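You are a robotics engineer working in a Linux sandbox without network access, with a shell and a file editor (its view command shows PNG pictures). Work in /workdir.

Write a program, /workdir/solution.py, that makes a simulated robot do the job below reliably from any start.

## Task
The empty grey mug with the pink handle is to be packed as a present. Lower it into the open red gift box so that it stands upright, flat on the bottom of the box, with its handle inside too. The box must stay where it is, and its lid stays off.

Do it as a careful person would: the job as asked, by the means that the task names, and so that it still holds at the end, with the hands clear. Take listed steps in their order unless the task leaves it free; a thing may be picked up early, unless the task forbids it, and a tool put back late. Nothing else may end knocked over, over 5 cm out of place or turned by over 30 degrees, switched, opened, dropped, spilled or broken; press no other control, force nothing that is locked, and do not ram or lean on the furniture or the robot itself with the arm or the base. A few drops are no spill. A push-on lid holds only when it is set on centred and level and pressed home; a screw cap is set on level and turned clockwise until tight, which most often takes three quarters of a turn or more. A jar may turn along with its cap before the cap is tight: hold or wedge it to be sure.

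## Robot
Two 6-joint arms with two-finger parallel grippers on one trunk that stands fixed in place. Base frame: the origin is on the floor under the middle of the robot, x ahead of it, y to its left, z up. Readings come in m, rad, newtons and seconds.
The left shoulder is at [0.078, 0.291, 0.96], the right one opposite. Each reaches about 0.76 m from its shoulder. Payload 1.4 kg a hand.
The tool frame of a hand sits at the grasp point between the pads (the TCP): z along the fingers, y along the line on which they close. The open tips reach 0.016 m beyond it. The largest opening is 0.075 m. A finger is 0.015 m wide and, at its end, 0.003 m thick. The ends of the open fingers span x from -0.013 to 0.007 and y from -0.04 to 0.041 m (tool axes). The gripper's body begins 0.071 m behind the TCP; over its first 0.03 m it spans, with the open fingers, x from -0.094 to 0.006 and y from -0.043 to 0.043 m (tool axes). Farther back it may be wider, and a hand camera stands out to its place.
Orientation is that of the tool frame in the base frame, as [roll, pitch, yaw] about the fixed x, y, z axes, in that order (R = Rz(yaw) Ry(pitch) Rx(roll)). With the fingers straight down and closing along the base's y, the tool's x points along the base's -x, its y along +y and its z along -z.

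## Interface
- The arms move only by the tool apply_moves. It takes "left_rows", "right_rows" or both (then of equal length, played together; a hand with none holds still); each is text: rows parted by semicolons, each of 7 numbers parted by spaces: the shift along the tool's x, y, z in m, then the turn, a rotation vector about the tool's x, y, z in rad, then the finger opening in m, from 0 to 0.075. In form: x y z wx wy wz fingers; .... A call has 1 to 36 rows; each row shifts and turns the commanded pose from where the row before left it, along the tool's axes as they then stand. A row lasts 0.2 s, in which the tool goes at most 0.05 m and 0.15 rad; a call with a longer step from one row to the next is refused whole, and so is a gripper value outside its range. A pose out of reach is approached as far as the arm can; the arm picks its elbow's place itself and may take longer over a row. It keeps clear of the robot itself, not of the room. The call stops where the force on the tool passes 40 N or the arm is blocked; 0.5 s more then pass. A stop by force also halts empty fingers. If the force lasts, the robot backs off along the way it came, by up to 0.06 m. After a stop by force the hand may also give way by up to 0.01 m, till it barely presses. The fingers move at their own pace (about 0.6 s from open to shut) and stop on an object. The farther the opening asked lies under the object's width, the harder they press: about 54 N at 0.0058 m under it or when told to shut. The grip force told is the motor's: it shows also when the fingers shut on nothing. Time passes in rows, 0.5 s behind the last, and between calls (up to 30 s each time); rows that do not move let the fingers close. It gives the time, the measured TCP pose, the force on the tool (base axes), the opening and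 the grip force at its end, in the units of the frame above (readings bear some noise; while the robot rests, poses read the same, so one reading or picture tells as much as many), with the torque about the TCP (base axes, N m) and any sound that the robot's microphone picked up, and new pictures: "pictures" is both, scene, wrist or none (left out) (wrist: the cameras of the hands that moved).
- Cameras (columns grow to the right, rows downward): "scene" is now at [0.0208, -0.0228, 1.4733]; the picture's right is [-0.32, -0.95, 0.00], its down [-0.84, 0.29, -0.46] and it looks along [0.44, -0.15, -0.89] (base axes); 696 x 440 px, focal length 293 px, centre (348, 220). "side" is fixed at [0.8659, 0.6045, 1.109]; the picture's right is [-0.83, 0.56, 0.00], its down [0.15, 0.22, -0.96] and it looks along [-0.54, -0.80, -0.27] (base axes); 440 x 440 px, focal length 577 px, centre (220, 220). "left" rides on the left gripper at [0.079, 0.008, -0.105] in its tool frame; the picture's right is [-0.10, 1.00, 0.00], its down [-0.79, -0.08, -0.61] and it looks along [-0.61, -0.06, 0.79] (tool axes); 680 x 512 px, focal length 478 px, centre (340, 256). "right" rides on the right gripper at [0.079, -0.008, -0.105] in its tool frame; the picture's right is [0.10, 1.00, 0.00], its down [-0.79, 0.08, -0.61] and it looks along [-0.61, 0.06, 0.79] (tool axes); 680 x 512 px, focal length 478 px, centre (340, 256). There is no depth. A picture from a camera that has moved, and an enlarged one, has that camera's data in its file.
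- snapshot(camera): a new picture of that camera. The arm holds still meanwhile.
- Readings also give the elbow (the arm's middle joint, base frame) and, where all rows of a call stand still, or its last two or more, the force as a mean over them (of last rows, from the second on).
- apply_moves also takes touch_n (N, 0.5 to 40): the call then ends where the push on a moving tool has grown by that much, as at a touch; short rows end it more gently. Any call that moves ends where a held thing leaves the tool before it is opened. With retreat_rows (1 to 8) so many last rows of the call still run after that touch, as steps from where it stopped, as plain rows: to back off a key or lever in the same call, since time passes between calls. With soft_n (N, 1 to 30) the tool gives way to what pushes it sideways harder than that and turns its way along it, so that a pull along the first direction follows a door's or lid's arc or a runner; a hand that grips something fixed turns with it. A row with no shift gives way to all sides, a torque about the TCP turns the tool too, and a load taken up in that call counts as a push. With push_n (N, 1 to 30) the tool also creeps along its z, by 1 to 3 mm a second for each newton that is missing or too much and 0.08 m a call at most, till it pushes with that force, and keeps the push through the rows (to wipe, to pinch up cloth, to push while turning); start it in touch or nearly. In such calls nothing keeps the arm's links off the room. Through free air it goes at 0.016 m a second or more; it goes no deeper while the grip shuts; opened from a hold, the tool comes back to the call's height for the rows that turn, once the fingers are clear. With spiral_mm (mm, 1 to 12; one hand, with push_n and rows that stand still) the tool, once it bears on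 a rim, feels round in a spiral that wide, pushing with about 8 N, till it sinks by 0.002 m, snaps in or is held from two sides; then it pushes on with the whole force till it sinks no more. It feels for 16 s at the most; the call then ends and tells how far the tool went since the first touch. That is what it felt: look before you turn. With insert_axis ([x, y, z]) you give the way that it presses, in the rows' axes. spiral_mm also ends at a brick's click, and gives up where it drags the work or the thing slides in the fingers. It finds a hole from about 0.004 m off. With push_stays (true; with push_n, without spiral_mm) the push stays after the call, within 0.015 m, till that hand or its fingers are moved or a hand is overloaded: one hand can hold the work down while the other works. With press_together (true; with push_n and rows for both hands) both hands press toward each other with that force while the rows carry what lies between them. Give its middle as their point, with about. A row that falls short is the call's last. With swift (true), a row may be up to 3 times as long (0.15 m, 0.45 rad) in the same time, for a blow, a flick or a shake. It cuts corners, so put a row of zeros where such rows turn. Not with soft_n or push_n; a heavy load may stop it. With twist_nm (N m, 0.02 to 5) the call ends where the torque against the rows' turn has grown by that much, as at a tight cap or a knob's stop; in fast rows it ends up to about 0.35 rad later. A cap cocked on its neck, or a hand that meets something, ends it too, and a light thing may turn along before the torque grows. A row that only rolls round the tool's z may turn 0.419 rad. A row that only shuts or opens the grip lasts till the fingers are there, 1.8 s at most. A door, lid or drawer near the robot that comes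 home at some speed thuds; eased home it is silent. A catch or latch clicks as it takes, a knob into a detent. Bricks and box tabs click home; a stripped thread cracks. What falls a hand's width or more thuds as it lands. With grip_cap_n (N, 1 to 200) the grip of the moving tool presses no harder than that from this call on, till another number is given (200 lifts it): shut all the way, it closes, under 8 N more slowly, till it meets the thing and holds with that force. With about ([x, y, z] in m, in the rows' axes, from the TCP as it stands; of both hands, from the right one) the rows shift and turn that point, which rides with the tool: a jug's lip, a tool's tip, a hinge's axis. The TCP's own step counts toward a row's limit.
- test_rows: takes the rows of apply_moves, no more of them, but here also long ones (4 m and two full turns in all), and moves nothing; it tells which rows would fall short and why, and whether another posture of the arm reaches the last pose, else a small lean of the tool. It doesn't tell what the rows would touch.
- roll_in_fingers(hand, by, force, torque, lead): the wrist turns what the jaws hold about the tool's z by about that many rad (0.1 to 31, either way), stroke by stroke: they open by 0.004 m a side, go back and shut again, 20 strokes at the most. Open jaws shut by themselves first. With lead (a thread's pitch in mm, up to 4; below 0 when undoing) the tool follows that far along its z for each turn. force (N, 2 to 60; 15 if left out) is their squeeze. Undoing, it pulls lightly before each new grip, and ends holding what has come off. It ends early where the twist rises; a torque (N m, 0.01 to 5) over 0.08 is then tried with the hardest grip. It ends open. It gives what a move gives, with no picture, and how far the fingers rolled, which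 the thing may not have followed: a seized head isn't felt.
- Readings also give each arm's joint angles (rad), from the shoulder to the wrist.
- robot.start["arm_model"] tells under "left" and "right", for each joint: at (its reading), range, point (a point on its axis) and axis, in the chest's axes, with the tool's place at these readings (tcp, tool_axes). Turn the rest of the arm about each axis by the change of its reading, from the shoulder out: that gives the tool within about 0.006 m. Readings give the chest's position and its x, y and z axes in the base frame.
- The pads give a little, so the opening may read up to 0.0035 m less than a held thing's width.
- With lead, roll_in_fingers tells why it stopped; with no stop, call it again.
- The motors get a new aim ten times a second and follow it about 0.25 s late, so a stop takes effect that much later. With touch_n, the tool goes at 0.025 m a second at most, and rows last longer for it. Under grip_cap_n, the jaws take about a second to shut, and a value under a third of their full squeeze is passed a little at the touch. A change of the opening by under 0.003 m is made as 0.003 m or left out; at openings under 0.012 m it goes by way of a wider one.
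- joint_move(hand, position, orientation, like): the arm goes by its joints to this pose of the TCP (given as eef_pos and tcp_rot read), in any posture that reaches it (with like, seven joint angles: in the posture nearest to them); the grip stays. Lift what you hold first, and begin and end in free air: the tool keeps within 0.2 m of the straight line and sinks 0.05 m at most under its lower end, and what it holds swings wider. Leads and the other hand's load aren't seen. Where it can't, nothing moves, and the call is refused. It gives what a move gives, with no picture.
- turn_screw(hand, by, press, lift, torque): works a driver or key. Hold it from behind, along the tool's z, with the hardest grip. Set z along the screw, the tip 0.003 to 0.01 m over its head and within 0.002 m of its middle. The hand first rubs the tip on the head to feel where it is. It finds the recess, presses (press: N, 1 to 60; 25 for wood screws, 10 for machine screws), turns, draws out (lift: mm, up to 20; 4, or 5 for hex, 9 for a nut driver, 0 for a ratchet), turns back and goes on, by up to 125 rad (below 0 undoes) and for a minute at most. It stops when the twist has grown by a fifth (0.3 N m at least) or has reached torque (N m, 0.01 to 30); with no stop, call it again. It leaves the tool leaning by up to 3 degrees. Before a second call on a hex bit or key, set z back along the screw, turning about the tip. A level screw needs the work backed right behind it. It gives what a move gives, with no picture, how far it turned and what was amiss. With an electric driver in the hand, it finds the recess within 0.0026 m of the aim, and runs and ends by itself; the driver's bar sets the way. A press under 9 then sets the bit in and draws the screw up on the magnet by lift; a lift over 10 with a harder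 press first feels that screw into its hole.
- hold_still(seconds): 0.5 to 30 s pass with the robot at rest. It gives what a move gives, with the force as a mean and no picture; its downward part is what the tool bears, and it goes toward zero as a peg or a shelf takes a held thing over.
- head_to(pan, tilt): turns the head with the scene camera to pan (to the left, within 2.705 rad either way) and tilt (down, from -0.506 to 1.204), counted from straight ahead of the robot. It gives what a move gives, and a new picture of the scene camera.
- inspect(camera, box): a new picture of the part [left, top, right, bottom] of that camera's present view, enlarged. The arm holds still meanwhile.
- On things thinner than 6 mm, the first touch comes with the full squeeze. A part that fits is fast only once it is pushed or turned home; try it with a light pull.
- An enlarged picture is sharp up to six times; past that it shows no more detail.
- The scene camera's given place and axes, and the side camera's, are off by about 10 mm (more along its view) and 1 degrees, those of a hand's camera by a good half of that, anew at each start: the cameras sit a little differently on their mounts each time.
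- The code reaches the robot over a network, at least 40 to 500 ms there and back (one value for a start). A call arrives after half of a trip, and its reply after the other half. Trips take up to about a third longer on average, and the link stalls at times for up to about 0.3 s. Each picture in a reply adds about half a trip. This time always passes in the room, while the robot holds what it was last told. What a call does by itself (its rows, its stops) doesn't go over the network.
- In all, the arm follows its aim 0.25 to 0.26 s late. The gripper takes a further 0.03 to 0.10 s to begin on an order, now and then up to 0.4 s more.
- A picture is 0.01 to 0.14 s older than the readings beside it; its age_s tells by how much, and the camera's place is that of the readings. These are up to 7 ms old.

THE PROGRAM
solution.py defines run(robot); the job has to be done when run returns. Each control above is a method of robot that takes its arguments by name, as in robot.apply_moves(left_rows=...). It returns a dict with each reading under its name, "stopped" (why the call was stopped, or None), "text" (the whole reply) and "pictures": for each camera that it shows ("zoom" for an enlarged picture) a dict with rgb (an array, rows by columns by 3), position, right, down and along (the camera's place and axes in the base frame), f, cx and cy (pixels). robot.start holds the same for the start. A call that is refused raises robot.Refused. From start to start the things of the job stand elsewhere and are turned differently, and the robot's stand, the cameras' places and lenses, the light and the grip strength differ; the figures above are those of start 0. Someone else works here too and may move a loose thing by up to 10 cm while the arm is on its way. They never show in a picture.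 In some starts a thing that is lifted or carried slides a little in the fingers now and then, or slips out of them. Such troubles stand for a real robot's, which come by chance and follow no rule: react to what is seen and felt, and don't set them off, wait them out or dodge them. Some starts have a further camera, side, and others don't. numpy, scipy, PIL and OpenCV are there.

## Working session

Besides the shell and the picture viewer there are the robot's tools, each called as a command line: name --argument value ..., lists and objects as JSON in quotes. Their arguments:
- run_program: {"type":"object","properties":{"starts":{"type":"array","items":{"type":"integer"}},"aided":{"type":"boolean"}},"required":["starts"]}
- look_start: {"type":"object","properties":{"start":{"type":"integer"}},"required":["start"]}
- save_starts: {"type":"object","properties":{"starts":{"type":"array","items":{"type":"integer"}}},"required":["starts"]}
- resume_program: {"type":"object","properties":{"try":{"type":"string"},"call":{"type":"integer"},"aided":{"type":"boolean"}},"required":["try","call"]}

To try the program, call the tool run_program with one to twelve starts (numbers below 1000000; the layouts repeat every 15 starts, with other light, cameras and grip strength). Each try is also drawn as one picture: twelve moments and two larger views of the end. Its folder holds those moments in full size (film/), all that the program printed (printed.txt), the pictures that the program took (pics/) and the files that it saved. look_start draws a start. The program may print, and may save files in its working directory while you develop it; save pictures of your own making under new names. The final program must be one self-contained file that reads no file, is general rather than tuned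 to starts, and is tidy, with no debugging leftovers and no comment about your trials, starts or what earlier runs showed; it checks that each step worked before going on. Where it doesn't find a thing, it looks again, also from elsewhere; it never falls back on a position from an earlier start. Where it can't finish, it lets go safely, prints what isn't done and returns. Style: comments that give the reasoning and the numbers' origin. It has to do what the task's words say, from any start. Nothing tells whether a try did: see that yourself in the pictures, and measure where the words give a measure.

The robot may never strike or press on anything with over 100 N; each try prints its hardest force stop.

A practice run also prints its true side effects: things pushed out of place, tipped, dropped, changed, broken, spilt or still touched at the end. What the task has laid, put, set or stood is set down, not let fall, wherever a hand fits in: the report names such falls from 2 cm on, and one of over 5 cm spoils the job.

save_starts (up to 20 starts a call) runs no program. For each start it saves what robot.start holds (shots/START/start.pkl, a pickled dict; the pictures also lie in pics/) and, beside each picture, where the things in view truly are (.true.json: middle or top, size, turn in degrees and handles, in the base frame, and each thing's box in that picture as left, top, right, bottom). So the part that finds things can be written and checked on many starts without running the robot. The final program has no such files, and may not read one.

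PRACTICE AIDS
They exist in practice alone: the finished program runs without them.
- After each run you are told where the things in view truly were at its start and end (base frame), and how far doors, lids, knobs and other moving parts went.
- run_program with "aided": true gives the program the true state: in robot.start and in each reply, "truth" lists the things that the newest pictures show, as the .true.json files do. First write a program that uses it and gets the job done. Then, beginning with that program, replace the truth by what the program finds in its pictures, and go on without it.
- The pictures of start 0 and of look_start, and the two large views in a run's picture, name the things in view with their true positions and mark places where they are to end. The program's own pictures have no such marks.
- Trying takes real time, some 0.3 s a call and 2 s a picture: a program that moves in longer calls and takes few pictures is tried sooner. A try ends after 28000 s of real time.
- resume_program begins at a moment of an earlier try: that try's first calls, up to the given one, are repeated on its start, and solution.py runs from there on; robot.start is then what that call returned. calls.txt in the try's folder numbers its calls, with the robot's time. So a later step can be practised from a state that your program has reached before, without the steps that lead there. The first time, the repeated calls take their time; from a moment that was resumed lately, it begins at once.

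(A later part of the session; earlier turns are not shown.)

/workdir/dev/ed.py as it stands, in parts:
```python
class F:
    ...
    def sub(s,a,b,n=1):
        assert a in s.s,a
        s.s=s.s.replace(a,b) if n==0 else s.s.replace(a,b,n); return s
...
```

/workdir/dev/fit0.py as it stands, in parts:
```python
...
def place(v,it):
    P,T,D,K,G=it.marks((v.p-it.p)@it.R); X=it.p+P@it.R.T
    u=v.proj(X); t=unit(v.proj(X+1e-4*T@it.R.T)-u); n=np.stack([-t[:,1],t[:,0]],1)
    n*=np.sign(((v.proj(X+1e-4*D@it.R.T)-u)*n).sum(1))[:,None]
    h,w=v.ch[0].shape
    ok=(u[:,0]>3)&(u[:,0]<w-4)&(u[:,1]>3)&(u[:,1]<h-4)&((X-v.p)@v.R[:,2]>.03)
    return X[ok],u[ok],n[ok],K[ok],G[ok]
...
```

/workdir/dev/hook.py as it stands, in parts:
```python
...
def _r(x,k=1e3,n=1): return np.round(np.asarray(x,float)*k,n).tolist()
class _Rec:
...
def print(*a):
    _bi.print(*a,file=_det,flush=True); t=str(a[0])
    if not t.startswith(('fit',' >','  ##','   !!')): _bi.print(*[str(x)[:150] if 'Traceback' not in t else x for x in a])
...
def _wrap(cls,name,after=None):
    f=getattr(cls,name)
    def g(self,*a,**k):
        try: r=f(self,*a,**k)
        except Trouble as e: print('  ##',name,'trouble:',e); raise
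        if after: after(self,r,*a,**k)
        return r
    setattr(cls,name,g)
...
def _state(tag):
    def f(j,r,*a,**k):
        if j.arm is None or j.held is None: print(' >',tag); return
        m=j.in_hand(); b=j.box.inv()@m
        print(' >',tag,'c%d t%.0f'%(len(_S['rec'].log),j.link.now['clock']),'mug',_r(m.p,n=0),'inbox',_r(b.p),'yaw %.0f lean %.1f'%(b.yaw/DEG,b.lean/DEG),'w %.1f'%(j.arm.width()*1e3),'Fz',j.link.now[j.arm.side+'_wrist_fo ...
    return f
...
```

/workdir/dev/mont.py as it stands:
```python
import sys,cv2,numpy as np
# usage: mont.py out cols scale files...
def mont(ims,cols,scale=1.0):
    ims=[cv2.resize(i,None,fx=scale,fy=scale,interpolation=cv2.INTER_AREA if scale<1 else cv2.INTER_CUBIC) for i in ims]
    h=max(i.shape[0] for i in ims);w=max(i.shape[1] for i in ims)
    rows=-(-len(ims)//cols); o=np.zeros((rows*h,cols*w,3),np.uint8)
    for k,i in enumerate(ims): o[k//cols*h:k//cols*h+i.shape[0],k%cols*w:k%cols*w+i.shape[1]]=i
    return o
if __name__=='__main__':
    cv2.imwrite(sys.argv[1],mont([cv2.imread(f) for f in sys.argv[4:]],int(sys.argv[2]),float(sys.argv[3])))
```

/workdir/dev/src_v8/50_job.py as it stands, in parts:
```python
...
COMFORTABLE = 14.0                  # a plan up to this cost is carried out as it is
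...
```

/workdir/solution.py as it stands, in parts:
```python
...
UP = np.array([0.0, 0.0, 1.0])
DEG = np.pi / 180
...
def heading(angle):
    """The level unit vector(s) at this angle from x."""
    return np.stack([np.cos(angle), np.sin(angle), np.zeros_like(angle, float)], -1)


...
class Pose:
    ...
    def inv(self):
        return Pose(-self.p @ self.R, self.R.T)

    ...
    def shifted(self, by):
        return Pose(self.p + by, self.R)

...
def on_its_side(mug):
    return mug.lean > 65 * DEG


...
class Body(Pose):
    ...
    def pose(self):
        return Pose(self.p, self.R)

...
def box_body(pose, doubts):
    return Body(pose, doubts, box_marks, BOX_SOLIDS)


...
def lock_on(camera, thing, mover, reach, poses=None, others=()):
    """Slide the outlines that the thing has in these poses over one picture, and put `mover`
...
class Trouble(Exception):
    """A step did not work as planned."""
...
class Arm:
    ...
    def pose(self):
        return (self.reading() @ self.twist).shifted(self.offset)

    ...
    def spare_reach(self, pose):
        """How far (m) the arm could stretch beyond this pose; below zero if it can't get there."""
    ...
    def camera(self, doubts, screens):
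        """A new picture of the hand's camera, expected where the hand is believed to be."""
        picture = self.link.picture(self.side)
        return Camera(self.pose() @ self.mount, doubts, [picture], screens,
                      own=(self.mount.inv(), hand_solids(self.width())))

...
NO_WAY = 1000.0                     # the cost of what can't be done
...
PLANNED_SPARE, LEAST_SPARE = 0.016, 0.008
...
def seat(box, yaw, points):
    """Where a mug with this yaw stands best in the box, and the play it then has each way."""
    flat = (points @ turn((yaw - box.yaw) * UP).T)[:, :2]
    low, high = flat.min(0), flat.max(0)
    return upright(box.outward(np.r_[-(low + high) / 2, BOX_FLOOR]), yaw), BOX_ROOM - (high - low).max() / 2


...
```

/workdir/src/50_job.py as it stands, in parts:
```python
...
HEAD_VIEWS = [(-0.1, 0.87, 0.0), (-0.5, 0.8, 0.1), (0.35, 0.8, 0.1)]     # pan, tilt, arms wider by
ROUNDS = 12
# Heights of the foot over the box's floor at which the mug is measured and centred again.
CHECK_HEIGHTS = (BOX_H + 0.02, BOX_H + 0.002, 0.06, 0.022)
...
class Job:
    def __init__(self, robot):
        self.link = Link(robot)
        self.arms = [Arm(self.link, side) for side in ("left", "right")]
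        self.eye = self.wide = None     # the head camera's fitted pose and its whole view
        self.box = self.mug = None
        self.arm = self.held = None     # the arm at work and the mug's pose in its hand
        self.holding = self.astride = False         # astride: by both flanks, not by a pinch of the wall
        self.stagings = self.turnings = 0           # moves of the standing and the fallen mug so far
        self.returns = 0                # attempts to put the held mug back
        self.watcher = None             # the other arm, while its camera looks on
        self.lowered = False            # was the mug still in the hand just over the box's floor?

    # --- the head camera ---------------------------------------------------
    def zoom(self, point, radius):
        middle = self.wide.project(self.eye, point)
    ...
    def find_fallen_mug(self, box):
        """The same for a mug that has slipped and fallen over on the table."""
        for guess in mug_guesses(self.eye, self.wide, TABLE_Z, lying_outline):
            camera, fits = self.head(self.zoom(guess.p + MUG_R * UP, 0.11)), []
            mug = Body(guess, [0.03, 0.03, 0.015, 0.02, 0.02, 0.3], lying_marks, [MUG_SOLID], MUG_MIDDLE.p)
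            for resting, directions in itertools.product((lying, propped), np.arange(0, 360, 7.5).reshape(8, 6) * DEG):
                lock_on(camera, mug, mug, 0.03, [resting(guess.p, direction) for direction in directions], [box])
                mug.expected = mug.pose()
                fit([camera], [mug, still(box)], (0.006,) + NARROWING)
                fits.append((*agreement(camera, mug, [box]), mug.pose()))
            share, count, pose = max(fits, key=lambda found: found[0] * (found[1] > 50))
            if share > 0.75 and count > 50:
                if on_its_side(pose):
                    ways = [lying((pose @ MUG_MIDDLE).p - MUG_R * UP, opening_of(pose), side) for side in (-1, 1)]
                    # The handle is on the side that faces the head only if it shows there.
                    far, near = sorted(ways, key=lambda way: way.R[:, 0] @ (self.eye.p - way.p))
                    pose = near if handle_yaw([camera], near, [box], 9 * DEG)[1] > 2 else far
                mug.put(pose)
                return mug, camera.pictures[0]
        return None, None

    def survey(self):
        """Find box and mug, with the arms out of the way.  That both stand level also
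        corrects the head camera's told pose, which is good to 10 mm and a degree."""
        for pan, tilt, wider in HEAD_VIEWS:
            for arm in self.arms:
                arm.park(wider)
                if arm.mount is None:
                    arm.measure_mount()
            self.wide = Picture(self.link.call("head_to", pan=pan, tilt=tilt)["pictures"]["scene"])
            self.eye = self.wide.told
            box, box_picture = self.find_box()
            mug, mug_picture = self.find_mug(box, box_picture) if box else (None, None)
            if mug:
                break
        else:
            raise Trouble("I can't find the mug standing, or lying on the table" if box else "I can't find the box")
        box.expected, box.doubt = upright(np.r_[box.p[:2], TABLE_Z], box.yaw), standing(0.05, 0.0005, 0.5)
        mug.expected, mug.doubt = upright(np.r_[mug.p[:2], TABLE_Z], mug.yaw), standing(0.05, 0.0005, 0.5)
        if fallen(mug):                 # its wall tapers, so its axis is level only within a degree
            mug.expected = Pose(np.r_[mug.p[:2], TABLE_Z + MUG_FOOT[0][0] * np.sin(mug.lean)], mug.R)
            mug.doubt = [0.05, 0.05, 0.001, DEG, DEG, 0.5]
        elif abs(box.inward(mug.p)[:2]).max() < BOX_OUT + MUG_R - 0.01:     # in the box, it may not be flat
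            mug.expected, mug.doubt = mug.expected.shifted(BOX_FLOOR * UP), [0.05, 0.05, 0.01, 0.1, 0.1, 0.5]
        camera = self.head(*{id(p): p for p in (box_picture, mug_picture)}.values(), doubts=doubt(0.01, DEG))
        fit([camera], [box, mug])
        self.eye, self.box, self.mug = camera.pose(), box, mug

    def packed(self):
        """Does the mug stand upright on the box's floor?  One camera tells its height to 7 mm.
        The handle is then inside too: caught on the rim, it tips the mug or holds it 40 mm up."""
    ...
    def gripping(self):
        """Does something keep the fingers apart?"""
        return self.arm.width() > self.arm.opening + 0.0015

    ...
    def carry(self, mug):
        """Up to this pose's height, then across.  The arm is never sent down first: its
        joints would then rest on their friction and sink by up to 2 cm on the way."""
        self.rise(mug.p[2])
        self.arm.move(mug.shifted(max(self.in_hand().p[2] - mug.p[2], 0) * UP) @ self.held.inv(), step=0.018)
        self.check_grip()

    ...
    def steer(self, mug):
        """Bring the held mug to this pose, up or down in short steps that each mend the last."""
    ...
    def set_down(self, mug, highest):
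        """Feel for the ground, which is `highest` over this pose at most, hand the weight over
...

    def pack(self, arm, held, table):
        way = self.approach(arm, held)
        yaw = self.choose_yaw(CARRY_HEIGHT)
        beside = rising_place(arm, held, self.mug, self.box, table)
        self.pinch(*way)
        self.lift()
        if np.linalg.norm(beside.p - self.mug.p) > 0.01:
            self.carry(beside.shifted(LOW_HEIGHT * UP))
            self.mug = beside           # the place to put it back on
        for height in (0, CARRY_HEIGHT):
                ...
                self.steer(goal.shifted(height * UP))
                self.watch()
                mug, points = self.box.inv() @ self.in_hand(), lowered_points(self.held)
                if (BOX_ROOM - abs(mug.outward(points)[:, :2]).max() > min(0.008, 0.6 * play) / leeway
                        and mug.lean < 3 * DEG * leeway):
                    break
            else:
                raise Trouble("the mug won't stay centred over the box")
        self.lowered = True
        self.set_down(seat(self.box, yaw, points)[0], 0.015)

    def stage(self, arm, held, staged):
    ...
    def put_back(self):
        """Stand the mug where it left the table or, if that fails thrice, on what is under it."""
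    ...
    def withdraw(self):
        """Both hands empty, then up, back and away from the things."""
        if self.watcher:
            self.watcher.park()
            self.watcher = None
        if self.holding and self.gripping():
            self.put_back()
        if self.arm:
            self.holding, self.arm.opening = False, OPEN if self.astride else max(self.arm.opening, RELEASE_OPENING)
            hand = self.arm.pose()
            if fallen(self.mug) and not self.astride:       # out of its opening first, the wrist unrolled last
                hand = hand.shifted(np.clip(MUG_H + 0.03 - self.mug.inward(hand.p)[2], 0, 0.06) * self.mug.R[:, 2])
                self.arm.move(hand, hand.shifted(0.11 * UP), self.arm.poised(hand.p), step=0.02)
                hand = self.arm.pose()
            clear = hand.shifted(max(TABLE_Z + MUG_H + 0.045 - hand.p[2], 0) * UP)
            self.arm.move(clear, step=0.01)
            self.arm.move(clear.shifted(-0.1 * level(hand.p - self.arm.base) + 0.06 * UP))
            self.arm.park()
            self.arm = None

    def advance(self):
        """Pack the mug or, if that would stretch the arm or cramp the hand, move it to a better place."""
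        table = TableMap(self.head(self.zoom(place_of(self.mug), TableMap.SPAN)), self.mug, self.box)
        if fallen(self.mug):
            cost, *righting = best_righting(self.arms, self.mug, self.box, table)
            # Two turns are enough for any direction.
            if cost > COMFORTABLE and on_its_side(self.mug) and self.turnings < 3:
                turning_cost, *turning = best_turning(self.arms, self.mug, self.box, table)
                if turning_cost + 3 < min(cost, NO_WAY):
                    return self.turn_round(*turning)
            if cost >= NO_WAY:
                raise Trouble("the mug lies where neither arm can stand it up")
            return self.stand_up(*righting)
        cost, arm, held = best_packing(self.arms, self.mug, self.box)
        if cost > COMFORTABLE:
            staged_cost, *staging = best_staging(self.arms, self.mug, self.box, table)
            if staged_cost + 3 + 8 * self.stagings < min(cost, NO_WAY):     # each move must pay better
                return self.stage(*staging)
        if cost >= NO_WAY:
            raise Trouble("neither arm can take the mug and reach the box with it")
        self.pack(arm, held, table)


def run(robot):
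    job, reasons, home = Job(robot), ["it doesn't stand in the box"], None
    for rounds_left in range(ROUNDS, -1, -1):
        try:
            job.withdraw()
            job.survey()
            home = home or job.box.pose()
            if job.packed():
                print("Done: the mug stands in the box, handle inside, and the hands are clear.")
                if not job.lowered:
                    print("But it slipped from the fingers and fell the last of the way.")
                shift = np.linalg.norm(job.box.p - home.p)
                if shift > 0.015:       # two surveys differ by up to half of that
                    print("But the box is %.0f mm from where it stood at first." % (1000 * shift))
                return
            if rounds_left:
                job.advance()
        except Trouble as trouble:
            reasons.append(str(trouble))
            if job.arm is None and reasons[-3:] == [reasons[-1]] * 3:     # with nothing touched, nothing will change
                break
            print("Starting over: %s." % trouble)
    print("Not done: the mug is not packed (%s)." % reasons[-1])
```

resume_program --try "044_start130" --call 85 --aided true

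```text
start 130: the program ran to its end; ended at 777 s after 394 calls; force stops 0; side effects: gift box was pushed out of place; picture: runs/055_start130/film.png
truly, at the start (base frame, m): mug middle [0.677, 0.061, 0.8], turned -70.0 degrees; gift box middle [0.703, -0.146, 0.798], turned -131.0 degrees; pen pot middle [0.64, -0.478, 0.799], turned -90.0 degrees; box lid middle [0.64, 0.38, 0.776], turned -90.0 degrees
truly, at the end (base frame, m): mug middle [0.748, -0.198, 0.804], turned -30.0 degrees
truly, parts that move: stapler arm turns from 0 (shut) to 9 (open) degrees: -0 at the start, -0 to -0 on the way, -0 at the end; ink pad lid turns from 0 (shut) to 180 (open) degrees: 180 at the start, 180 to 180 on the way, 180 at the end; kitchen scale tare button slides from 0 (shut) to 2 (open) mm: -0 at the start, -0 to -0 on the way, -0 at the end; punch button slides from 0 (shut) to 6 (open) mm: -0 at the start, -0 to -0 on the way, -0 at the end
lying at [647.0, 11.0, 750.0] opening -115 handle -26 cost 10.1 right tilt 56 y_up 16 to [602.0, -4.0, 750.0] 0s
Starting over: the right arm was stopped (stopped in row 1 (right hand): the held thing left the tool; the commanded pose is now the measured one).
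Starting over: the right arm was stopped (stopped in row 8 (right hand): the held thing left the tool; the commanded pose is now the measured one).
lying at [670.0, -11.0, 750.0] opening 139 handle 49 cost 0.8 right tilt 44 y_up 1 to [595.0, -86.0, 750.0] 0s
Starting over: the right arm was stopped (stopped in row 2 (right hand): the held thing left the tool; the commanded pose is now the measured one).
Starting over: something is in the mug's way.
Starting over: the arm doesn't get the mug high enough.
Starting over: the right arm was stopped (stopped in row 6 (right hand): the held thing left the tool; the commanded pose is now the measured one).
Done: the mug stands in the box, handle inside, and the hands are clear.
But the box is 49 mm from where it stood at first.
calls 394 cpu 66
```

resume_program --try "044_start128" --call 49 --aided true

```text
start 128: the program ran to its end; ended at 364 s after 170 calls; force stops 0; side effects: none; picture: runs/056_start128/film.png
truly, at the start (base frame, m): mug middle [0.576, 0.069, 0.8], turned 40.0 degrees; gift box top [0.53, -0.105, 0.754], turned -144.0 degrees; gift box middle [0.53, -0.105, 0.798], turned -144.0 degrees; pen pot middle [0.54, -0.337, 0.799], turned -90.0 degrees; box lid middle [0.54, 0.33, 0.776], turned -90.0 degrees
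truly, at the end (base frame, m): mug middle [0.541, -0.119, 0.804], turned -18.0 degrees; box lid middle [0.54, 0.33, 0.776], turned -90.0 degrees; pen pot middle [0.54, -0.337, 0.799], turned -90.0 degrees
truly, parts that move: ink pad lid turns from 0 (shut) to 180 (open) degrees: 180 at the start, 180 to 180 on the way, 180 at the end; stapler arm turns from 0 (shut) to 9 (open) degrees: -0 at the start, -0 to -0 on the way, -0 at the end
lying at [490.0, 162.0, 750.0] opening 123 handle 34 cost 1000.0 0s
turning cost 0.8 left tilt 18 roll 2 to [490.0, 87.0, 750.0] opening 143
Starting over: the left arm was stopped (stopped in row 7 (left hand): the held thing left the tool; the commanded pose is now the measured one).
lying at [477.0, 123.0, 750.0] opening 136 handle 47 cost 3.2 right tilt 52 y_up 16 to [477.0, 108.0, 750.0] 0s
Done: the mug stands in the box, handle inside, and the hands are clear.
calls 170 cpu 20
```

```bash
cd /workdir && ls runs | tail -3 && grep -E "locate|##" runs/053_start134/detail.txt | head -5 | cut -c1-200; cd runs/053_start134 && python3 ../../dev/mont.py /tmp/o.jpg 2 0.9 $(ls fit*locate*.jpg | head -4); cd ../055_start130; grep -E "^ >|!!|Starting|lying" detail.txt | grep -v -E " > (steer|watch|rise)" | cut -c1-215
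```

```text
054_start133
055_start130
056_start128
fit027 c17 locate_hand | 0.91/121 | cam[-9.0, -23.0, -4.0] [5.3, 1.9, -2.5]
fit028 c19 locate_hand | 0.65/136 | cam[-2.0, 4.0, 3.0] [0.2, 0.2, 0.1]
  ## approach trouble: the mug is no longer under the hand
 > survey packed False ('mug', [0.663, 0.022, 0.776], -26.0, 89, 0.704)
lying at [647.0, 11.0, 750.0] opening -115 handle -26 cost 10.1 right tilt 56 y_up 16 to [602.0, -4.0, 750.0] 0s
 > approach c20 t172 mug [614.0, 29.0, 830.0] inbox [87.9, 188.6, 80.1] yaw -70 lean 90.3 w 44.9 Fz 3.6 spare 189 TRUE mug [663.0, 22.0] y-26 tilt 89 foot -46 box [703.0, -146.0] y-131 clear -137
 > pinch c24 t179 mug [668.0, 56.0, 791.0] inbox [143.4, 166.0, 41.5] yaw -75 lean 88.5 w 7.6 Fz 2.8 spare 127 off [46.0, 128.5, -37.8] TRUE mug [668.0, 22.0] y-23 tilt 90 foot -41 box [703.0, -146.0] y-131 clear -1
 > lift c25 t182 mug [670.0, 55.0, 805.0] inbox [144.0, 164.1, 55.7] yaw -75 lean 87.8 w 7.3 Fz -6.5 spare 128 TRUE mug [669.0, 21.0] y-24 tilt 89 foot -31 box [703.0, -146.0] y-131 clear -132
 > carry c27 t184 mug [666.0, 55.0, 842.0] inbox [141.6, 166.5, 92.7] yaw -75 lean 87.8 w 7.3 Fz -4.1 spare 135 off [-1.6, -1.0, 1.2] TRUE mug [665.0, 21.0] y-24 tilt 89 foot 6 box [703.0, -146.0] y-131 clear -135
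 > let_go c48 t218 mug [590.0, -13.0, 788.0] inbox [40.2, 179.5, 38.1] yaw -33 lean 0.8 w 19.5 Fz -4.4 spare 84 TRUE mug [613.0, 17.0] y8 tilt 0 foot 0 box [703.0, -146.0] y-131 clear -165
 > survey packed False ('mug', [0.613, 0.017, 0.8], 8.0, 0, 0.75)
 > plan cost 10.4 right side -1 tilt 60 swing 12 handle -15 play 12.2
 > approach c60 t239 mug [550.0, -2.0, 803.0] inbox [23.7, 216.1, 53.6] yaw -22 lean 3.5 w 44.9 Fz -0.4 spare 101 TRUE mug [613.0, 17.0] y8 tilt 0 foot 0 box [703.0, -146.0] y-131 clear -165
 > pinch c71 t253 mug [590.0, -1.0, 751.0] inbox [51.0, 186.3, 1.8] yaw -23 lean 0.0 w 9.5 Fz 0.0 spare 90 off [-26.5, 25.0, -136.1] TRUE mug [611.0, 19.0] y10 tilt 0 foot 0 box [703.0, -146.0] y-131 clear -167
 > lift c72 t256 mug [591.0, -5.0, 768.0] inbox [49.0, 183.4, 18.7] yaw -23 lean 0.8 w 9.2 Fz -6.4 spare 88 TRUE mug [613.0, 15.0] y9 tilt 2 foot 12 box [703.0, -146.0] y-131 clear -163
   !! 74 apply_moves stopped in row 1 (right hand): the held thing left the tool; the commanded pose is now the measured one ['stopped in row 1 (right hand): the held thing left the tool; the commanded pose is now t
Starting over: the right arm was stopped (stopped in row 1 (right hand): the held thing left the tool; the commanded pose is now the measured one).
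 > survey packed False ('mug', [0.623, 0.007, 0.8], -9.0, 0, 0.75)
 > plan cost 9.3 right side -1 tilt 56 swing -8 handle -10 play 12.5
 > approach c86 t278 mug [561.0, 12.0, 794.0] inbox [42.5, 217.1, 44.7] yaw -40 lean 4.0 w 44.5 Fz 0.5 spare 86 TRUE mug [623.0, 7.0] y-9 tilt 0 foot 0 box [703.0, -146.0] y-131 clear -155
 > pinch c91 t285 mug [600.0, -7.0, 751.0] inbox [53.5, 175.4, 1.9] yaw -39 lean 0.0 w 8.4 Fz 1.4 spare 90 off [-15.2, 33.1, -136.9] TRUE mug [622.0, 7.0] y-7 tilt 0 foot 0 box [703.0, -146.0] y-131 clear -155
 > lift c92 t288 mug [598.0, -11.0, 757.0] inbox [49.0, 174.5, 7.6] yaw -39 lean 1.2 w 8.2 Fz -6.3 spare 87 TRUE mug [620.0, 3.0] y-7 tilt 2 foot 0 box [703.0, -146.0] y-131 clear -154
 > carry c94 t290 mug [608.0, 22.0, 802.0] inbox [80.1, 187.7, 52.9] yaw -37 lean 2.3 w 8.2 Fz -1.7 spare 71 off [8.0, -1.8, 25.9] TRUE mug [630.0, 32.0] y-5 tilt 4 foot 45 box [703.0, -146.0] y-131 clear -165
   !! 97 apply_moves stopped in row 8 (right hand): the held thing left the tool; the commanded pose is now the measured one ['stopped in row 8 (right hand): the held thing left the tool; the commanded pose is now t
Starting over: the right arm was stopped (stopped in row 8 (right hand): the held thing left the tool; the commanded pose is now the measured one).
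 > survey packed False ('mug', [0.687, 0.019, 0.788], 49.0, 89, 0.739)
lying at [670.0, -11.0, 750.0] opening 139 handle 49 cost 0.8 right tilt 44 y_up 1 to [595.0, -86.0, 750.0] 0s
 > approach c118 t325 mug [650.0, -30.0, 825.0] inbox [36.7, 191.3, 75.4] yaw 10 lean 88.8 w 44.9 Fz 6.2 spare 68 TRUE mug [687.0, 19.0] y49 tilt 89 foot -11 box [736.0, -191.0] y-144 clear -176
 > pinch c121 t331 mug [707.0, -44.0, 791.0] inbox [74.6, 146.6, 41.4] yaw 13 lean 88.7 w 6.7 Fz 3.2 spare 45 off [102.2, -92.6, -39.4] TRUE mug [688.0, 19.0] y48 tilt 89 foot -7 box [736.0, -191.0] y-144 clear -175
 > lift c122 t334 mug [707.0, -44.0, 797.0] inbox [74.6, 146.4, 47.6] yaw 14 lean 87.5 w 6.7 Fz -11.9 spare 48 TRUE mug [687.0, 20.0] y49 tilt 87 foot -6 box [736.0, -191.0] y-144 clear -177
 > carry c124 t336 mug [706.0, -45.0, 845.0] inbox [73.7, 146.8, 95.4] yaw 14 lean 88.2 w 6.7 Fz -1.7 spare 58 off [-0.8, -0.3, 4.0] TRUE mug [687.0, 19.0] y49 tilt 87 foot 43 box [736.0, -191.0] y-144 clear -176
 > let_go c142 t367 mug [588.0, -89.0, 787.0] inbox [-48.6, 180.0, 37.5] yaw 15 lean 2.5 w 19.7 Fz -1.7 spare 66 TRUE mug [615.0, -68.0] y23 tilt 0 foot 0 box [736.0, -191.0] y-144 clear -152
 > survey packed False ('mug', [0.615, -0.068, 0.8], 23.0, 0, 0.75)
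 > plan cost 19.2 right side 1 tilt 64 swing -28 handle 49 play 11.8
 > staging cost 15.6 right tilt 36 to [593.4, -89.5, 750.0] 23
 > approach c154 t394 mug [555.0, -72.0, 801.0] inbox [-65.0, 212.1, 51.6] yaw 6 lean 4.0 w 44.9 Fz -1.2 spare 48 TRUE mug [615.0, -68.0] y23 tilt 0 foot 0 box [736.0, -191.0] y-144 clear -152
 > pinch c160 t403 mug [593.0, -89.0, 751.0] inbox [-43.6, 175.3, 2.0] yaw 7 lean 0.0 w 6.5 Fz 2.7 spare 56 off [-15.0, 33.1, -139.6] TRUE mug [615.0, -66.0] y22 tilt 0 foot 0 box [736.0, -191.0] y-144 clear -154
 > lift c161 t405 mug [589.0, -93.0, 761.0] inbox [-49.2, 174.6, 11.8] yaw 7 lean 1.5 w 6.5 Fz -4.6 spare 50 TRUE mug [611.0, -69.0] y22 tilt 2 foot 4 box [736.0, -191.0] y-144 clear -154
 > carry c164 t409 mug [596.0, -92.0, 780.0] inbox [-43.4, 171.9, 30.6] yaw -13 lean 0.2 w 6.5 Fz -2.9 spare 55 off [2.2, -2.6, 4.6] TRUE mug [620.0, -81.0] y2 tilt 2 foot 25 box [736.0, -191.0] y-144 clear -145
 > let_go c178 t428 mug [593.0, -90.0, 790.0] inbox [-44.0, 175.3, 40.6] yaw -13 lean 0.9 w 20.6 Fz -3.6 spare 49 TRUE mug [621.0, -78.0] y2 tilt 0 foot 0 box [736.0, -191.0] y-144 clear -147
 > survey packed False ('mug', [0.621, -0.078, 0.8], 2.0, 0, 0.75)
 > plan cost 14.6 right side -1 tilt 64 swing 12 handle -12 play 11.8
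 > staging cost 14.6 right tilt 36 to [597.8, -78.6, 750.0] 2
 > approach c190 t455 mug [550.0, -94.0, 805.0] inbox [-80.8, 196.9, 55.7] yaw -14 lean 7.6 w 44.9 Fz 1.4 spare 135 TRUE mug [621.0, -78.0] y2 tilt 0 foot 0 box [736.0, -191.0] y-144 clear -147
 > pinch c206 t476 mug [598.0, -94.0, 751.0] inbox [-42.0, 169.2, 2.1] yaw -15 lean 0.0 w 8.4 Fz 0.1 spare 137 off [-23.5, 28.0, -135.3] TRUE mug [622.0, -76.0] y3 tilt 0 foot 0 box [736.0, -191.0] y-144 clear -148
 > lift c207 t478 mug [602.0, -96.0, 777.0] inbox [-40.2, 164.5, 27.7] yaw -15 lean 1.0 w 8.4 Fz -8.7 spare 133 TRUE mug [625.0, -78.0] y3 tilt 2 foot 21 box [736.0, -191.0] y-144 clear -145
   !! 208 apply_moves stopped in row 2 (right hand): the held thing left the tool; the commanded pose is now the measured one ['stopped in row 2 (right hand): the held thing left the tool; the commanded pose is now 
Starting over: the right arm was stopped (stopped in row 2 (right hand): the held thing left the tool; the commanded pose is now the measured one).
 > survey packed False ('mug', [0.64, -0.091, 0.8], 6.0, 0, 0.75)
 > plan cost 20.6 right side 1 tilt 64 swing 16 handle -10 play 8.9
 > staging cost 15.1 right tilt 40 to [586.4, -92.7, 750.0] 8
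 > approach c220 t507 mug [598.0, -148.0, 804.0] inbox [-73.8, 124.3, 54.8] yaw -10 lean 7.4 w 44.9 Fz 0.7 spare 128 TRUE mug [640.0, -91.0] y6 tilt 0 foot 0 box [736.0, -191.0] y-144 clear -124
 > pinch c224 t514 mug [616.0, -108.0, 751.0] inbox [-35.4, 146.7, 2.0] yaw -10 lean 0.0 w 9.2 Fz 2.5 spare 143 off [17.3, -32.2, -135.3] TRUE mug [639.0, -91.0] y6 tilt 0 foot 0 box [736.0, -191.0] y-144 clear -125
 > lift c225 t516 mug [615.0, -108.0, 760.0] inbox [-36.7, 147.1, 11.4] yaw -10 lean 0.4 w 8.4 Fz -5.4 spare 142 TRUE mug [639.0, -89.0] y8 tilt 2 foot 3 box [736.0, -191.0] y-144 clear -126
 > carry c227 t518 mug [636.0, -90.0, 797.0] inbox [-8.7, 149.6, 48.4] yaw -9 lean 2.1 w 8.4 Fz -0.6 spare 121 off [4.9, 3.0, 21.4] TRUE mug [658.0, -71.0] y8 tilt 4 foot 40 box [736.0, -191.0] y-144 clear -129
 > carry c230 t524 mug [726.0, -211.0, 905.0] inbox [-7.2, -1.4, 156.5] yaw -32 lean 1.8 w 7.8 Fz -5.8 spare 31 off [1.3, 8.0, 24.3] TRUE mug [753.0, -197.0] y-13 tilt 7 foot 145 box [736.0, -191.0] y-144 clear -4
Starting over: something is in the mug's way.
Starting over: the arm doesn't get the mug high enough.
 > carry c271 t578 mug [633.0, -98.0, 891.0] inbox [-16.2, 145.1, 141.7] yaw -11 lean 1.3 w 5.5 Fz 0.1 spare 38 off [1.5, -4.8, 6.0] TRUE mug [662.0, -78.0] y5 tilt 1 foot 121 box [736.0, -191.0] y-144 clear -122
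 > let_go c293 t608 mug [618.0, -101.0, 785.0] inbox [-30.1, 151.3, 35.7] yaw -9 lean 0.3 w 20.6 Fz -2.6 spare 90 TRUE mug [658.0, -66.0] y12 tilt 0 foot 0 box [736.0, -191.0] y-144 clear -132
 > survey packed False ('mug', [0.658, -0.066, 0.8], 12.0, 0, 0.75)
 > plan cost 20.8 right side 1 tilt 64 swing 20 handle -9 play 8.7
 > staging cost 14.8 right tilt 44 to [589.1, -85.4, 750.0] 17
 > approach c305 t637 mug [619.0, -127.0, 804.0] inbox [-44.4, 130.1, 55.5] yaw -4 lean 7.7 w 44.5 Fz -0.1 spare 99 TRUE mug [658.0, -66.0] y12 tilt 0 foot 0 box [736.0, -191.0] y-144 clear -132
 > pinch c309 t644 mug [634.0, -85.0, 751.0] inbox [-7.5, 155.0, 2.1] yaw -4 lean 0.0 w 9.0 Fz 4.9 spare 118 off [20.2, -30.5, -135.3] TRUE mug [657.0, -66.0] y11 tilt 0 foot 0 box [736.0, -191.0] y-144 clear -133
 > lift c310 t646 mug [631.0, -86.0, 756.0] inbox [-10.4, 156.0, 7.3] yaw -4 lean 1.0 w 8.4 Fz -5.4 spare 116 TRUE mug [654.0, -65.0] y13 tilt 2 foot -1 box [736.0, -191.0] y-144 clear -135
   !! 311 apply_moves stopped in row 6 (right hand): the held thing left the tool; the commanded pose is now the measured one ['stopped in row 6 (right hand): the held thing left the tool; the commanded pose is now 
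Starting over: the right arm was stopped (stopped in row 6 (right hand): the held thing left the tool; the commanded pose is now the measured one).
 > survey packed False ('mug', [0.613, -0.016, 0.8], 26.0, 0, 0.75)
 > plan cost 17.0 right side -1 tilt 64 swing 32 handle -13 play 11.9
 > staging cost 15.4 right tilt 40 to [592.5, -39.8, 750.0] 25
 > approach c323 t679 mug [549.0, -57.0, 803.0] inbox [-60.3, 227.7, 54.3] yaw 11 lean 7.6 w 44.9 Fz -1.1 spare 87 TRUE mug [613.0, -16.0] y26 tilt 0 foot 0 box [736.0, -191.0] y-144 clear -194
 > pinch c338 t698 mug [592.0, -40.0, 751.0] inbox [-14.5, 216.2, 1.8] yaw 10 lean 0.0 w 9.5 Fz -0.1 spare 83 off [-33.1, 15.5, -135.3] TRUE mug [613.0, -15.0] y28 tilt 1 foot 0 box [736.0, -191.0] y-144 clear -195
 > lift c339 t700 mug [593.0, -45.0, 770.0] inbox [-17.3, 212.1, 20.8] yaw 9 lean 0.8 w 9.2 Fz -4.3 spare 83 TRUE mug [614.0, -19.0] y27 tilt 2 foot 14 box [736.0, -191.0] y-144 clear -191
 > carry c341 t703 mug [615.0, -52.0, 799.0] inbox [-3.7, 193.4, 49.7] yaw 8 lean 2.5 w 9.0 Fz -1.9 spare 73 off [7.2, 2.8, 22.9] TRUE mug [634.0, -26.0] y26 tilt 5 foot 43 box [736.0, -191.0] y-144 clear -174
 > carry c344 t710 mug [716.0, -195.0, 897.0] inbox [-4.9, 17.9, 147.8] yaw -47 lean 1.0 w 9.0 Fz -6.3 spare 35 off [-3.7, 7.2, 15.6] TRUE mug [736.0, -194.0] y-29 tilt 3 foot 139 box [736.0, -191.0] y-144 clear 7
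 > let_go c388 t762 mug [720.0, -203.0, 792.0] inbox [-7.1, 9.2, 42.9] yaw -46 lean 1.4 w 19.9 Fz -3.6 spare 48 TRUE mug [748.0, -198.0] y-30 tilt 0 foot 4 box [736.0, -191.0] y-144 clear 9
 > survey packed True ('mug', [0.748, -0.198, 0.804], -30.0, 0, 0.754)
```

View /tmp/o.jpg

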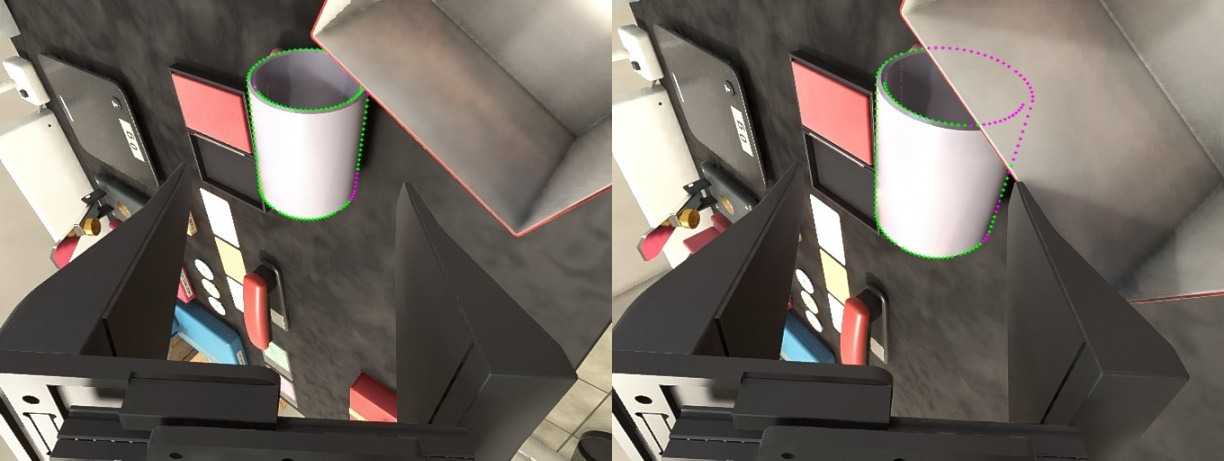

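```bash
cd /workdir && rm -rf dev/src_v13 && cp -r src dev/src_v13 && cat > /tmp/e9.py <<'EOF'
import sys; sys.path.insert(0,'dev')
from ed import F
with F('src/50_job.py') as f:
    f.sub('ROUNDS = 12\n','''ROUNDS = 16                         # of looking and acting; each slip costs up to three
KNOCKED = 0.015                     # a shift of the box that is real: two surveys differ by up to half of it
''')
    f.sub('''        self.lowered = False            # was the mug still in the hand just over the box's floor?
''','''        self.lowered = False            # was the mug still in the hand just over the box's floor?
        self.dropped = False            # has it left the fingers at any time?
        self.home = None                # where the box stood before that
''')
    f.sub('''        self.eye, self.box, self.mug = camera.pose(), box, mug
''','''        self.eye, self.box, self.mug = camera.pose(), box, mug
        if not self.dropped:
            self.home = box.p
''')
    f.sub('''    def pack(self, arm, held, table):
''','''    def tow_box(self, mug, play):
        """If the falling mug has knocked the box away, draw it back by the mug that now hangs in
        it, which bears low on its walls and can't tip it.  Returns where the mug is then to stand."""
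        back = (self.home - self.box.p) * (1, 1, 0)
        hanging = mug.shifted(back + 0.04 * UP)
        # The mug crosses its play before it meets a wall.
        farthest = hanging.shifted(self.box.R @ (play * np.clip(back @ self.box.R / 0.005, -1, 1)))
        if (not self.dropped or np.linalg.norm(back) < KNOCKED
                or self.arm.spare_reach(farthest @ self.held.inv()) < LEAST_SPARE):
            return mug
        self.carry(farthest)
        self.steer(farthest)
        self.box = box_body(self.box.shifted(back), self.box.doubt)
        self.steer(hanging)
        return mug.shifted(back)

    def pack(self, arm, held, table):
''')
    f.sub('''        self.lowered = True
        self.set_down(seat(self.box, yaw, points)[0], 0.015)
''','''        goal = self.tow_box(*seat(self.box, yaw, points))
        self.lowered = True
        self.set_down(goal, 0.015)
''')
    f.sub('''        if self.holding and self.gripping():
            self.put_back()
''','''        if self.holding and self.gripping():
            self.put_back()
        self.dropped |= self.holding
''')
    f.sub('''            # Two turns are enough for any direction.
            if cost > COMFORTABLE and on_its_side(self.mug) and self.turnings < 3:
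''','''            if cost > COMFORTABLE and on_its_side(self.mug):
''')
    f.sub('if turning_cost + 3 < min(cost, NO_WAY):','if turning_cost + 3 + 8 * self.turnings < min(cost, NO_WAY):    # each move must pay better')
    f.sub('''self.stagings < min(cost, NO_WAY):     # each move must pay better''','''self.stagings < min(cost, NO_WAY):''')
    f.sub('''    job, reasons, home = Job(robot), ["it doesn't stand in the box"], None
''','''    job, reasons = Job(robot), ["it doesn't stand in the box"]
''')
    f.sub('''            home = home or job.box.pose()
''','')
    f.sub('''                shift = np.linalg.norm(job.box.p - home.p)
                if shift > 0.015:       # two surveys differ by up to half of that
                    print("But the box is %.0f mm from where it stood at first." % (1000 * shift))
''','''                shift = np.linalg.norm(job.box.p - job.home)
                if shift > KNOCKED:
                    print("But the box has been knocked %.0f mm out of place." % (1000 * shift))
''')
    f.sub('''            for resting, directions in itertools.product((lying, propped), np.arange(0, 360, 7.5).reshape(8, 6) * DEG):
                lock_on(camera, mug, mug, 0.03, [resting(guess.p, direction) for direction in directions], [box])
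''','''            for resting, sector in itertools.product((lying, propped), np.arange(0, 360, 7.5).reshape(8, 6) * DEG):
                lock_on(camera, mug, mug, 0.03, [resting(guess.p, direction) for direction in sector], [box])
''')
    f.sub('''raise Trouble("I can't find the mug standing, or lying on the table" if box''','''raise Trouble("I can't find the mug in the box or on the table" if box''')
EOF
python3 /tmp/e9.py; cat > dev/x_tow.py <<'EOF'

_sv=Job.survey
def _survey(j):
    """Practice only: pretend that the box belongs somewhere else."""
    _sv(j)
    if not hasattr(j,'_x'):
        rng=np.random.default_rng(int(abs(sum(j.link.robot.start['pictures']['scene']['position']))*1e5))
        j._x=rng.uniform(0.025,0.048)*heading(rng.uniform(40,220)*DEG); j.home=j.home+j._x; j.dropped=True; print('HARNESS tow by',_r(j._x,n=0))
Job.survey=_survey
_wrap(Job,'tow_box',_state('tow_box'))
EOF
./build.sh; cat dev/x_tow.py >> solution.py; awk 'length>118{print FILENAME": "FNR": "length}' src/*.py; tail -22 dev/hook.py | cut -c1-160
```

```text
    return c,a,held
def _ser(x):
    if isinstance(x,Camera): return ('cam',x.p,x.R,x.doubt,[dict(rgb=p.rgb,f=p.f,cx=p.centre[0]+.5,cy=p.centre[1]+.5,position=p.told.p,right=p.told.R[:,0],down=
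    if isinstance(x,Body): return ('body',x.p,x.R,x.doubt,x.marks.__name__)
    if isinstance(x,Pose): return ('pose',x.p,x.R)
    if isinstance(x,list) and x and isinstance(x[0],Pose): return ('list',[_ser(y) for y in x])
    return ('raw',x)
_S['dumps']=[]
def _dump(name):
    f=globals()[name]
    def g(*a):
        T=[r['truth'] for _,_,r in _S['rec'].log if r.get('truth')]
        _S['dumps'].append((name,len(_S['rec'].log),[_ser(x) for x in a],T[-2:])); return f(*a)
    globals()[name]=g
for _n in('find_camera','find_held'): _dump(_n)
_run=run
def run(robot):
    rec=_S['rec']=_Rec(robot); t=_tm.process_time()
    try: _run(rec)
    except Exception: print(_tb.format_exc())
    finally:
        _pk.dump((rec.start,[(n,k,{a:b for a,b in r.items() if a!='pictures' or n=='head_to'}) for n,k,r in rec.log]),open('log.pkl','wb')); _pk.dump(_S['dumps'
```

run_program --starts '[136,137,138,139,140,141]' --aided true

```text
start 136: the program ran to its end; ended at 151 s after 112 calls; force stops 0; side effects: none; picture: runs/057_start136/film.png
truly, at the start (base frame, m): mug middle [0.667, 0.09, 0.8], turned -133.0 degrees; gift box middle [0.592, -0.109, 0.798], turned -150.0 degrees
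truly, at the end (base frame, m): mug middle [0.549, -0.111, 0.804], turned -127.0 degrees
truly, parts that move: stapler arm turns from 0 (shut) to 9 (open) degrees: -0 at the start, -0 to -0 on the way, -0 at the end; ink pad lid turns from 0 (shut) to 180 (open) degrees: 180 at the start, 180 to 180 on the way, 180 at the end
HARNESS tow by [-43.0, 0.0, 0.0]
Done: the mug stands in the box, handle inside, and the hands are clear.
calls 112 cpu 11

start 137: the program ran to its end; ended at 152 s after 113 calls; force stops 0; side effects: none; picture: runs/057_start137/film.png
truly, at the start (base frame, m): mug middle [0.475, 0.152, 0.8], turned 71.0 degrees; box lid middle [0.54, 0.33, 0.776], turned -90.0 degrees; gift box middle [0.609, -0.204, 0.798], turned -179.0 degrees
truly, at the end (base frame, m): mug middle [0.646, -0.169, 0.804], turned 29.0 degrees; gift box top [0.64, -0.175, 0.754], turned -172.0 degrees; pen pot middle [0.54, -0.501, 0.799], turned -90.0 degrees; box lid middle [0.54, 0.33, 0.776], turned -90.0 degrees
truly, parts that move: stapler arm turns from 0 (shut) to 9 (open) degrees: -0 at the start, -0 to -0 on the way, -0 at the end; ink pad lid turns from 0 (shut) to 180 (open) degrees: 180 at the start, 180 to 180 on the way, 180 at the end; punch button slides from 0 (shut) to 6 (open) mm: -0 at the start, -0 to -0 on the way, -0 at the end
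HARNESS tow by [23.0, 36.0, 0.0]
Starting over: the mug is no longer under the hand.
Done: the mug stands in the box, handle inside, and the hands are clear.
calls 113 cpu 8

start 138: the program ran to its end; ended at 195 s after 149 calls; force stops 0; side effects: none; picture: runs/057_start138/film.png
truly, at the start (base frame, m): mug middle [0.509, -0.052, 0.8], turned -131.0 degrees; box lid middle [0.59, 0.28, 0.776], turned -90.0 degrees; gift box middle [0.599, -0.411, 0.798], turned 46.0 degrees
truly, at the end (base frame, m): mug middle [0.625, -0.381, 0.804], turned 163.0 degrees; gift box top [0.63, -0.389, 0.754], turned 48.0 degrees; pen pot middle [0.59, -0.571, 0.799], turned -90.0 degrees; gift box middle [0.63, -0.389, 0.799], turned 48.0 degrees
truly, parts that move: ink pad lid turns from 0 (shut) to 180 (open) degrees: 180 at the start, 180 to 180 on the way, 180 at the end; stapler arm turns from 0 (shut) to 9 (open) degrees: -0 at the start, -0 to -0 on the way, -0 at the end
HARNESS tow by [28.0, 26.0, 0.0]
Starting over: held like this, the mug doesn't go into the box.
Done: the mug stands in the box, handle inside, and the hands are clear.
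calls 149 cpu 13

start 139: the program ran to its end; ended at 256 s after 166 calls; force stops 0; side effects: none; picture: runs/057_start139/film.png
truly, at the start (base frame, m): mug middle [0.634, 0.052, 0.8], turned -112.0 degrees; gift box top [0.653, -0.156, 0.754], turned -41.0 degrees; gift box middle [0.653, -0.156, 0.798], turned -41.0 degrees; box lid middle [0.64, 0.38, 0.776], turned -90.0 degrees
truly, at the end (base frame, m): mug middle [0.658, -0.104, 0.804], turned 164.0 degrees
truly, parts that move: stapler arm turns from 0 (shut) to 9 (open) degrees: -0 at the start, -0 to -0 on the way, -0 at the end; ink pad lid turns from 0 (shut) to 180 (open) degrees: 180 at the start, 180 to 180 on the way, 180 at the end; kitchen scale tare button slides from 0 (shut) to 2 (open) mm: -0 at the start, -0 to -0 on the way, -0 at the end; punch button slides from 0 (shut) to 6 (open) mm: -0 at the start, -0 to -0 on the way, -0 at the end
HARNESS tow by [3.0, 46.0, 0.0]
Starting over: the mug is no longer where it was.
Done: the mug stands in the box, handle inside, and the hands are clear.
calls 166 cpu 21

start 140: the program ran to its end; ended at 146 s after 113 calls; force stops 0; side effects: none; picture: runs/057_start140/film.png
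truly, at the start (base frame, m): mug middle [0.617, 0.091, 0.8], turned 33.0 degrees; gift box middle [0.643, -0.128, 0.798], turned -88.0 degrees; box lid middle [0.64, 0.33, 0.776], turned -90.0 degrees; pen pot middle [0.688, -0.4, 0.799], turned -90.0 degrees
truly, at the end (base frame, m): mug middle [0.642, -0.144, 0.804], turned 32.0 degrees
truly, parts that move: stapler arm turns from 0 (shut) to 9 (open) degrees: -0 at the start, -0 to -0 on the way, -0 at the end; ink pad lid turns from 0 (shut) to 180 (open) degrees: 180 at the start, 180 to 180 on the way, 180 at the end
HARNESS tow by [-21.0, -17.0, 0.0]
Done: the mug stands in the box, handle inside, and the hands are clear.
calls 113 cpu 13

start 141: the program ran to its end; ended at 219 s after 130 calls; force stops 0; side effects: none; picture: runs/057_start141/film.png
truly, at the start (base frame, m): mug middle [0.632, 0.112, 0.8], turned -91.0 degrees; gift box middle [0.581, -0.166, 0.798], turned 164.0 degrees; box lid middle [0.59, 0.38, 0.776], turned -90.0 degrees; pen pot middle [0.634, -0.35, 0.799], turned -90.0 degrees; stapler arm middle [0.805, 0.249, 0.791], turned to -0.0 degrees (shut 0.0, open 9.0)
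truly, at the end (base frame, m): mug middle [0.573, -0.13, 0.804], turned -170.0 degrees; box lid middle [0.59, 0.38, 0.776], turned -90.0 degrees
truly, parts that move: stapler arm turns from 0 (shut) to 9 (open) degrees: -0 at the start, -0 to -0 on the way, -0 at the end; ink pad lid turns from 0 (shut) to 180 (open) degrees: 180 at the start, 180 to 180 on the way, 180 at the end
HARNESS tow by [-7.0, 34.0, 0.0]
Starting over: the mug is no longer under the hand.
Done: the mug stands in the box, handle inside, and the hands are clear.
calls 130 cpu 23
```

```bash
cd /workdir && for s in 136 137 138 139 140 141; do python3 - <<EOF
import re,numpy as np
t=open('runs/057_start$s/detail.txt').read()
w=re.findall(r'tow by (.*)',t)[0]; B=re.findall(r'box (\[[^\]]*\]) y(-?\d+) clear (-?\d+)',t)
print($s,w,'box moved',np.array(eval(B[-1][0]))-eval(B[0][0]),'yaw',int(B[-1][1])-int(B[0][1]),'clear',B[-1][2], [l for l in t.split('\n') if 'survey packed' in l][-1][3:])
EOF
done; python3 dev/mont.py /tmp/o.jpg 3 0.7 $(for s in 136 137 138 139 140 141; do ls runs/057_start$s/pics/*zoom.png | tail -1; done)
```

```text
136 [-43.0, 0.0, 0.0] box moved [-33.  -4.] yaw -12 clear 5 survey packed True ('mug', [0.549, -0.111, 0.804], -127.0, 0, 0.754)
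137 [23.0, 36.0, 0.0] box moved [31. 29.] yaw 7 clear 11 survey packed True ('mug', [0.646, -0.169, 0.804], 29.0, 0, 0.754)
138 [28.0, 26.0, 0.0] box moved [31. 22.] yaw 2 clear 10 survey packed True ('mug', [0.625, -0.381, 0.804], 163.0, 0, 0.754) ('box', [0.63, -0.389, 0.799], 48.0, 0, 0.75)
139 [3.0, 46.0, 0.0] box moved [ 5. 42.] yaw -4 clear 5 survey packed True ('mug', [0.658, -0.104, 0.804], 164.0, 0, 0.754)
140 [-21.0, -17.0, 0.0] box moved [-14. -12.] yaw 1 clear 7 survey packed True ('mug', [0.642, -0.144, 0.804], 32.0, 0, 0.754)
141 [-7.0, 34.0, 0.0] box moved [ 1. 31.] yaw 0 clear 10 survey packed True ('mug', [0.573, -0.13, 0.804], -170.0, 0, 0.754)
```

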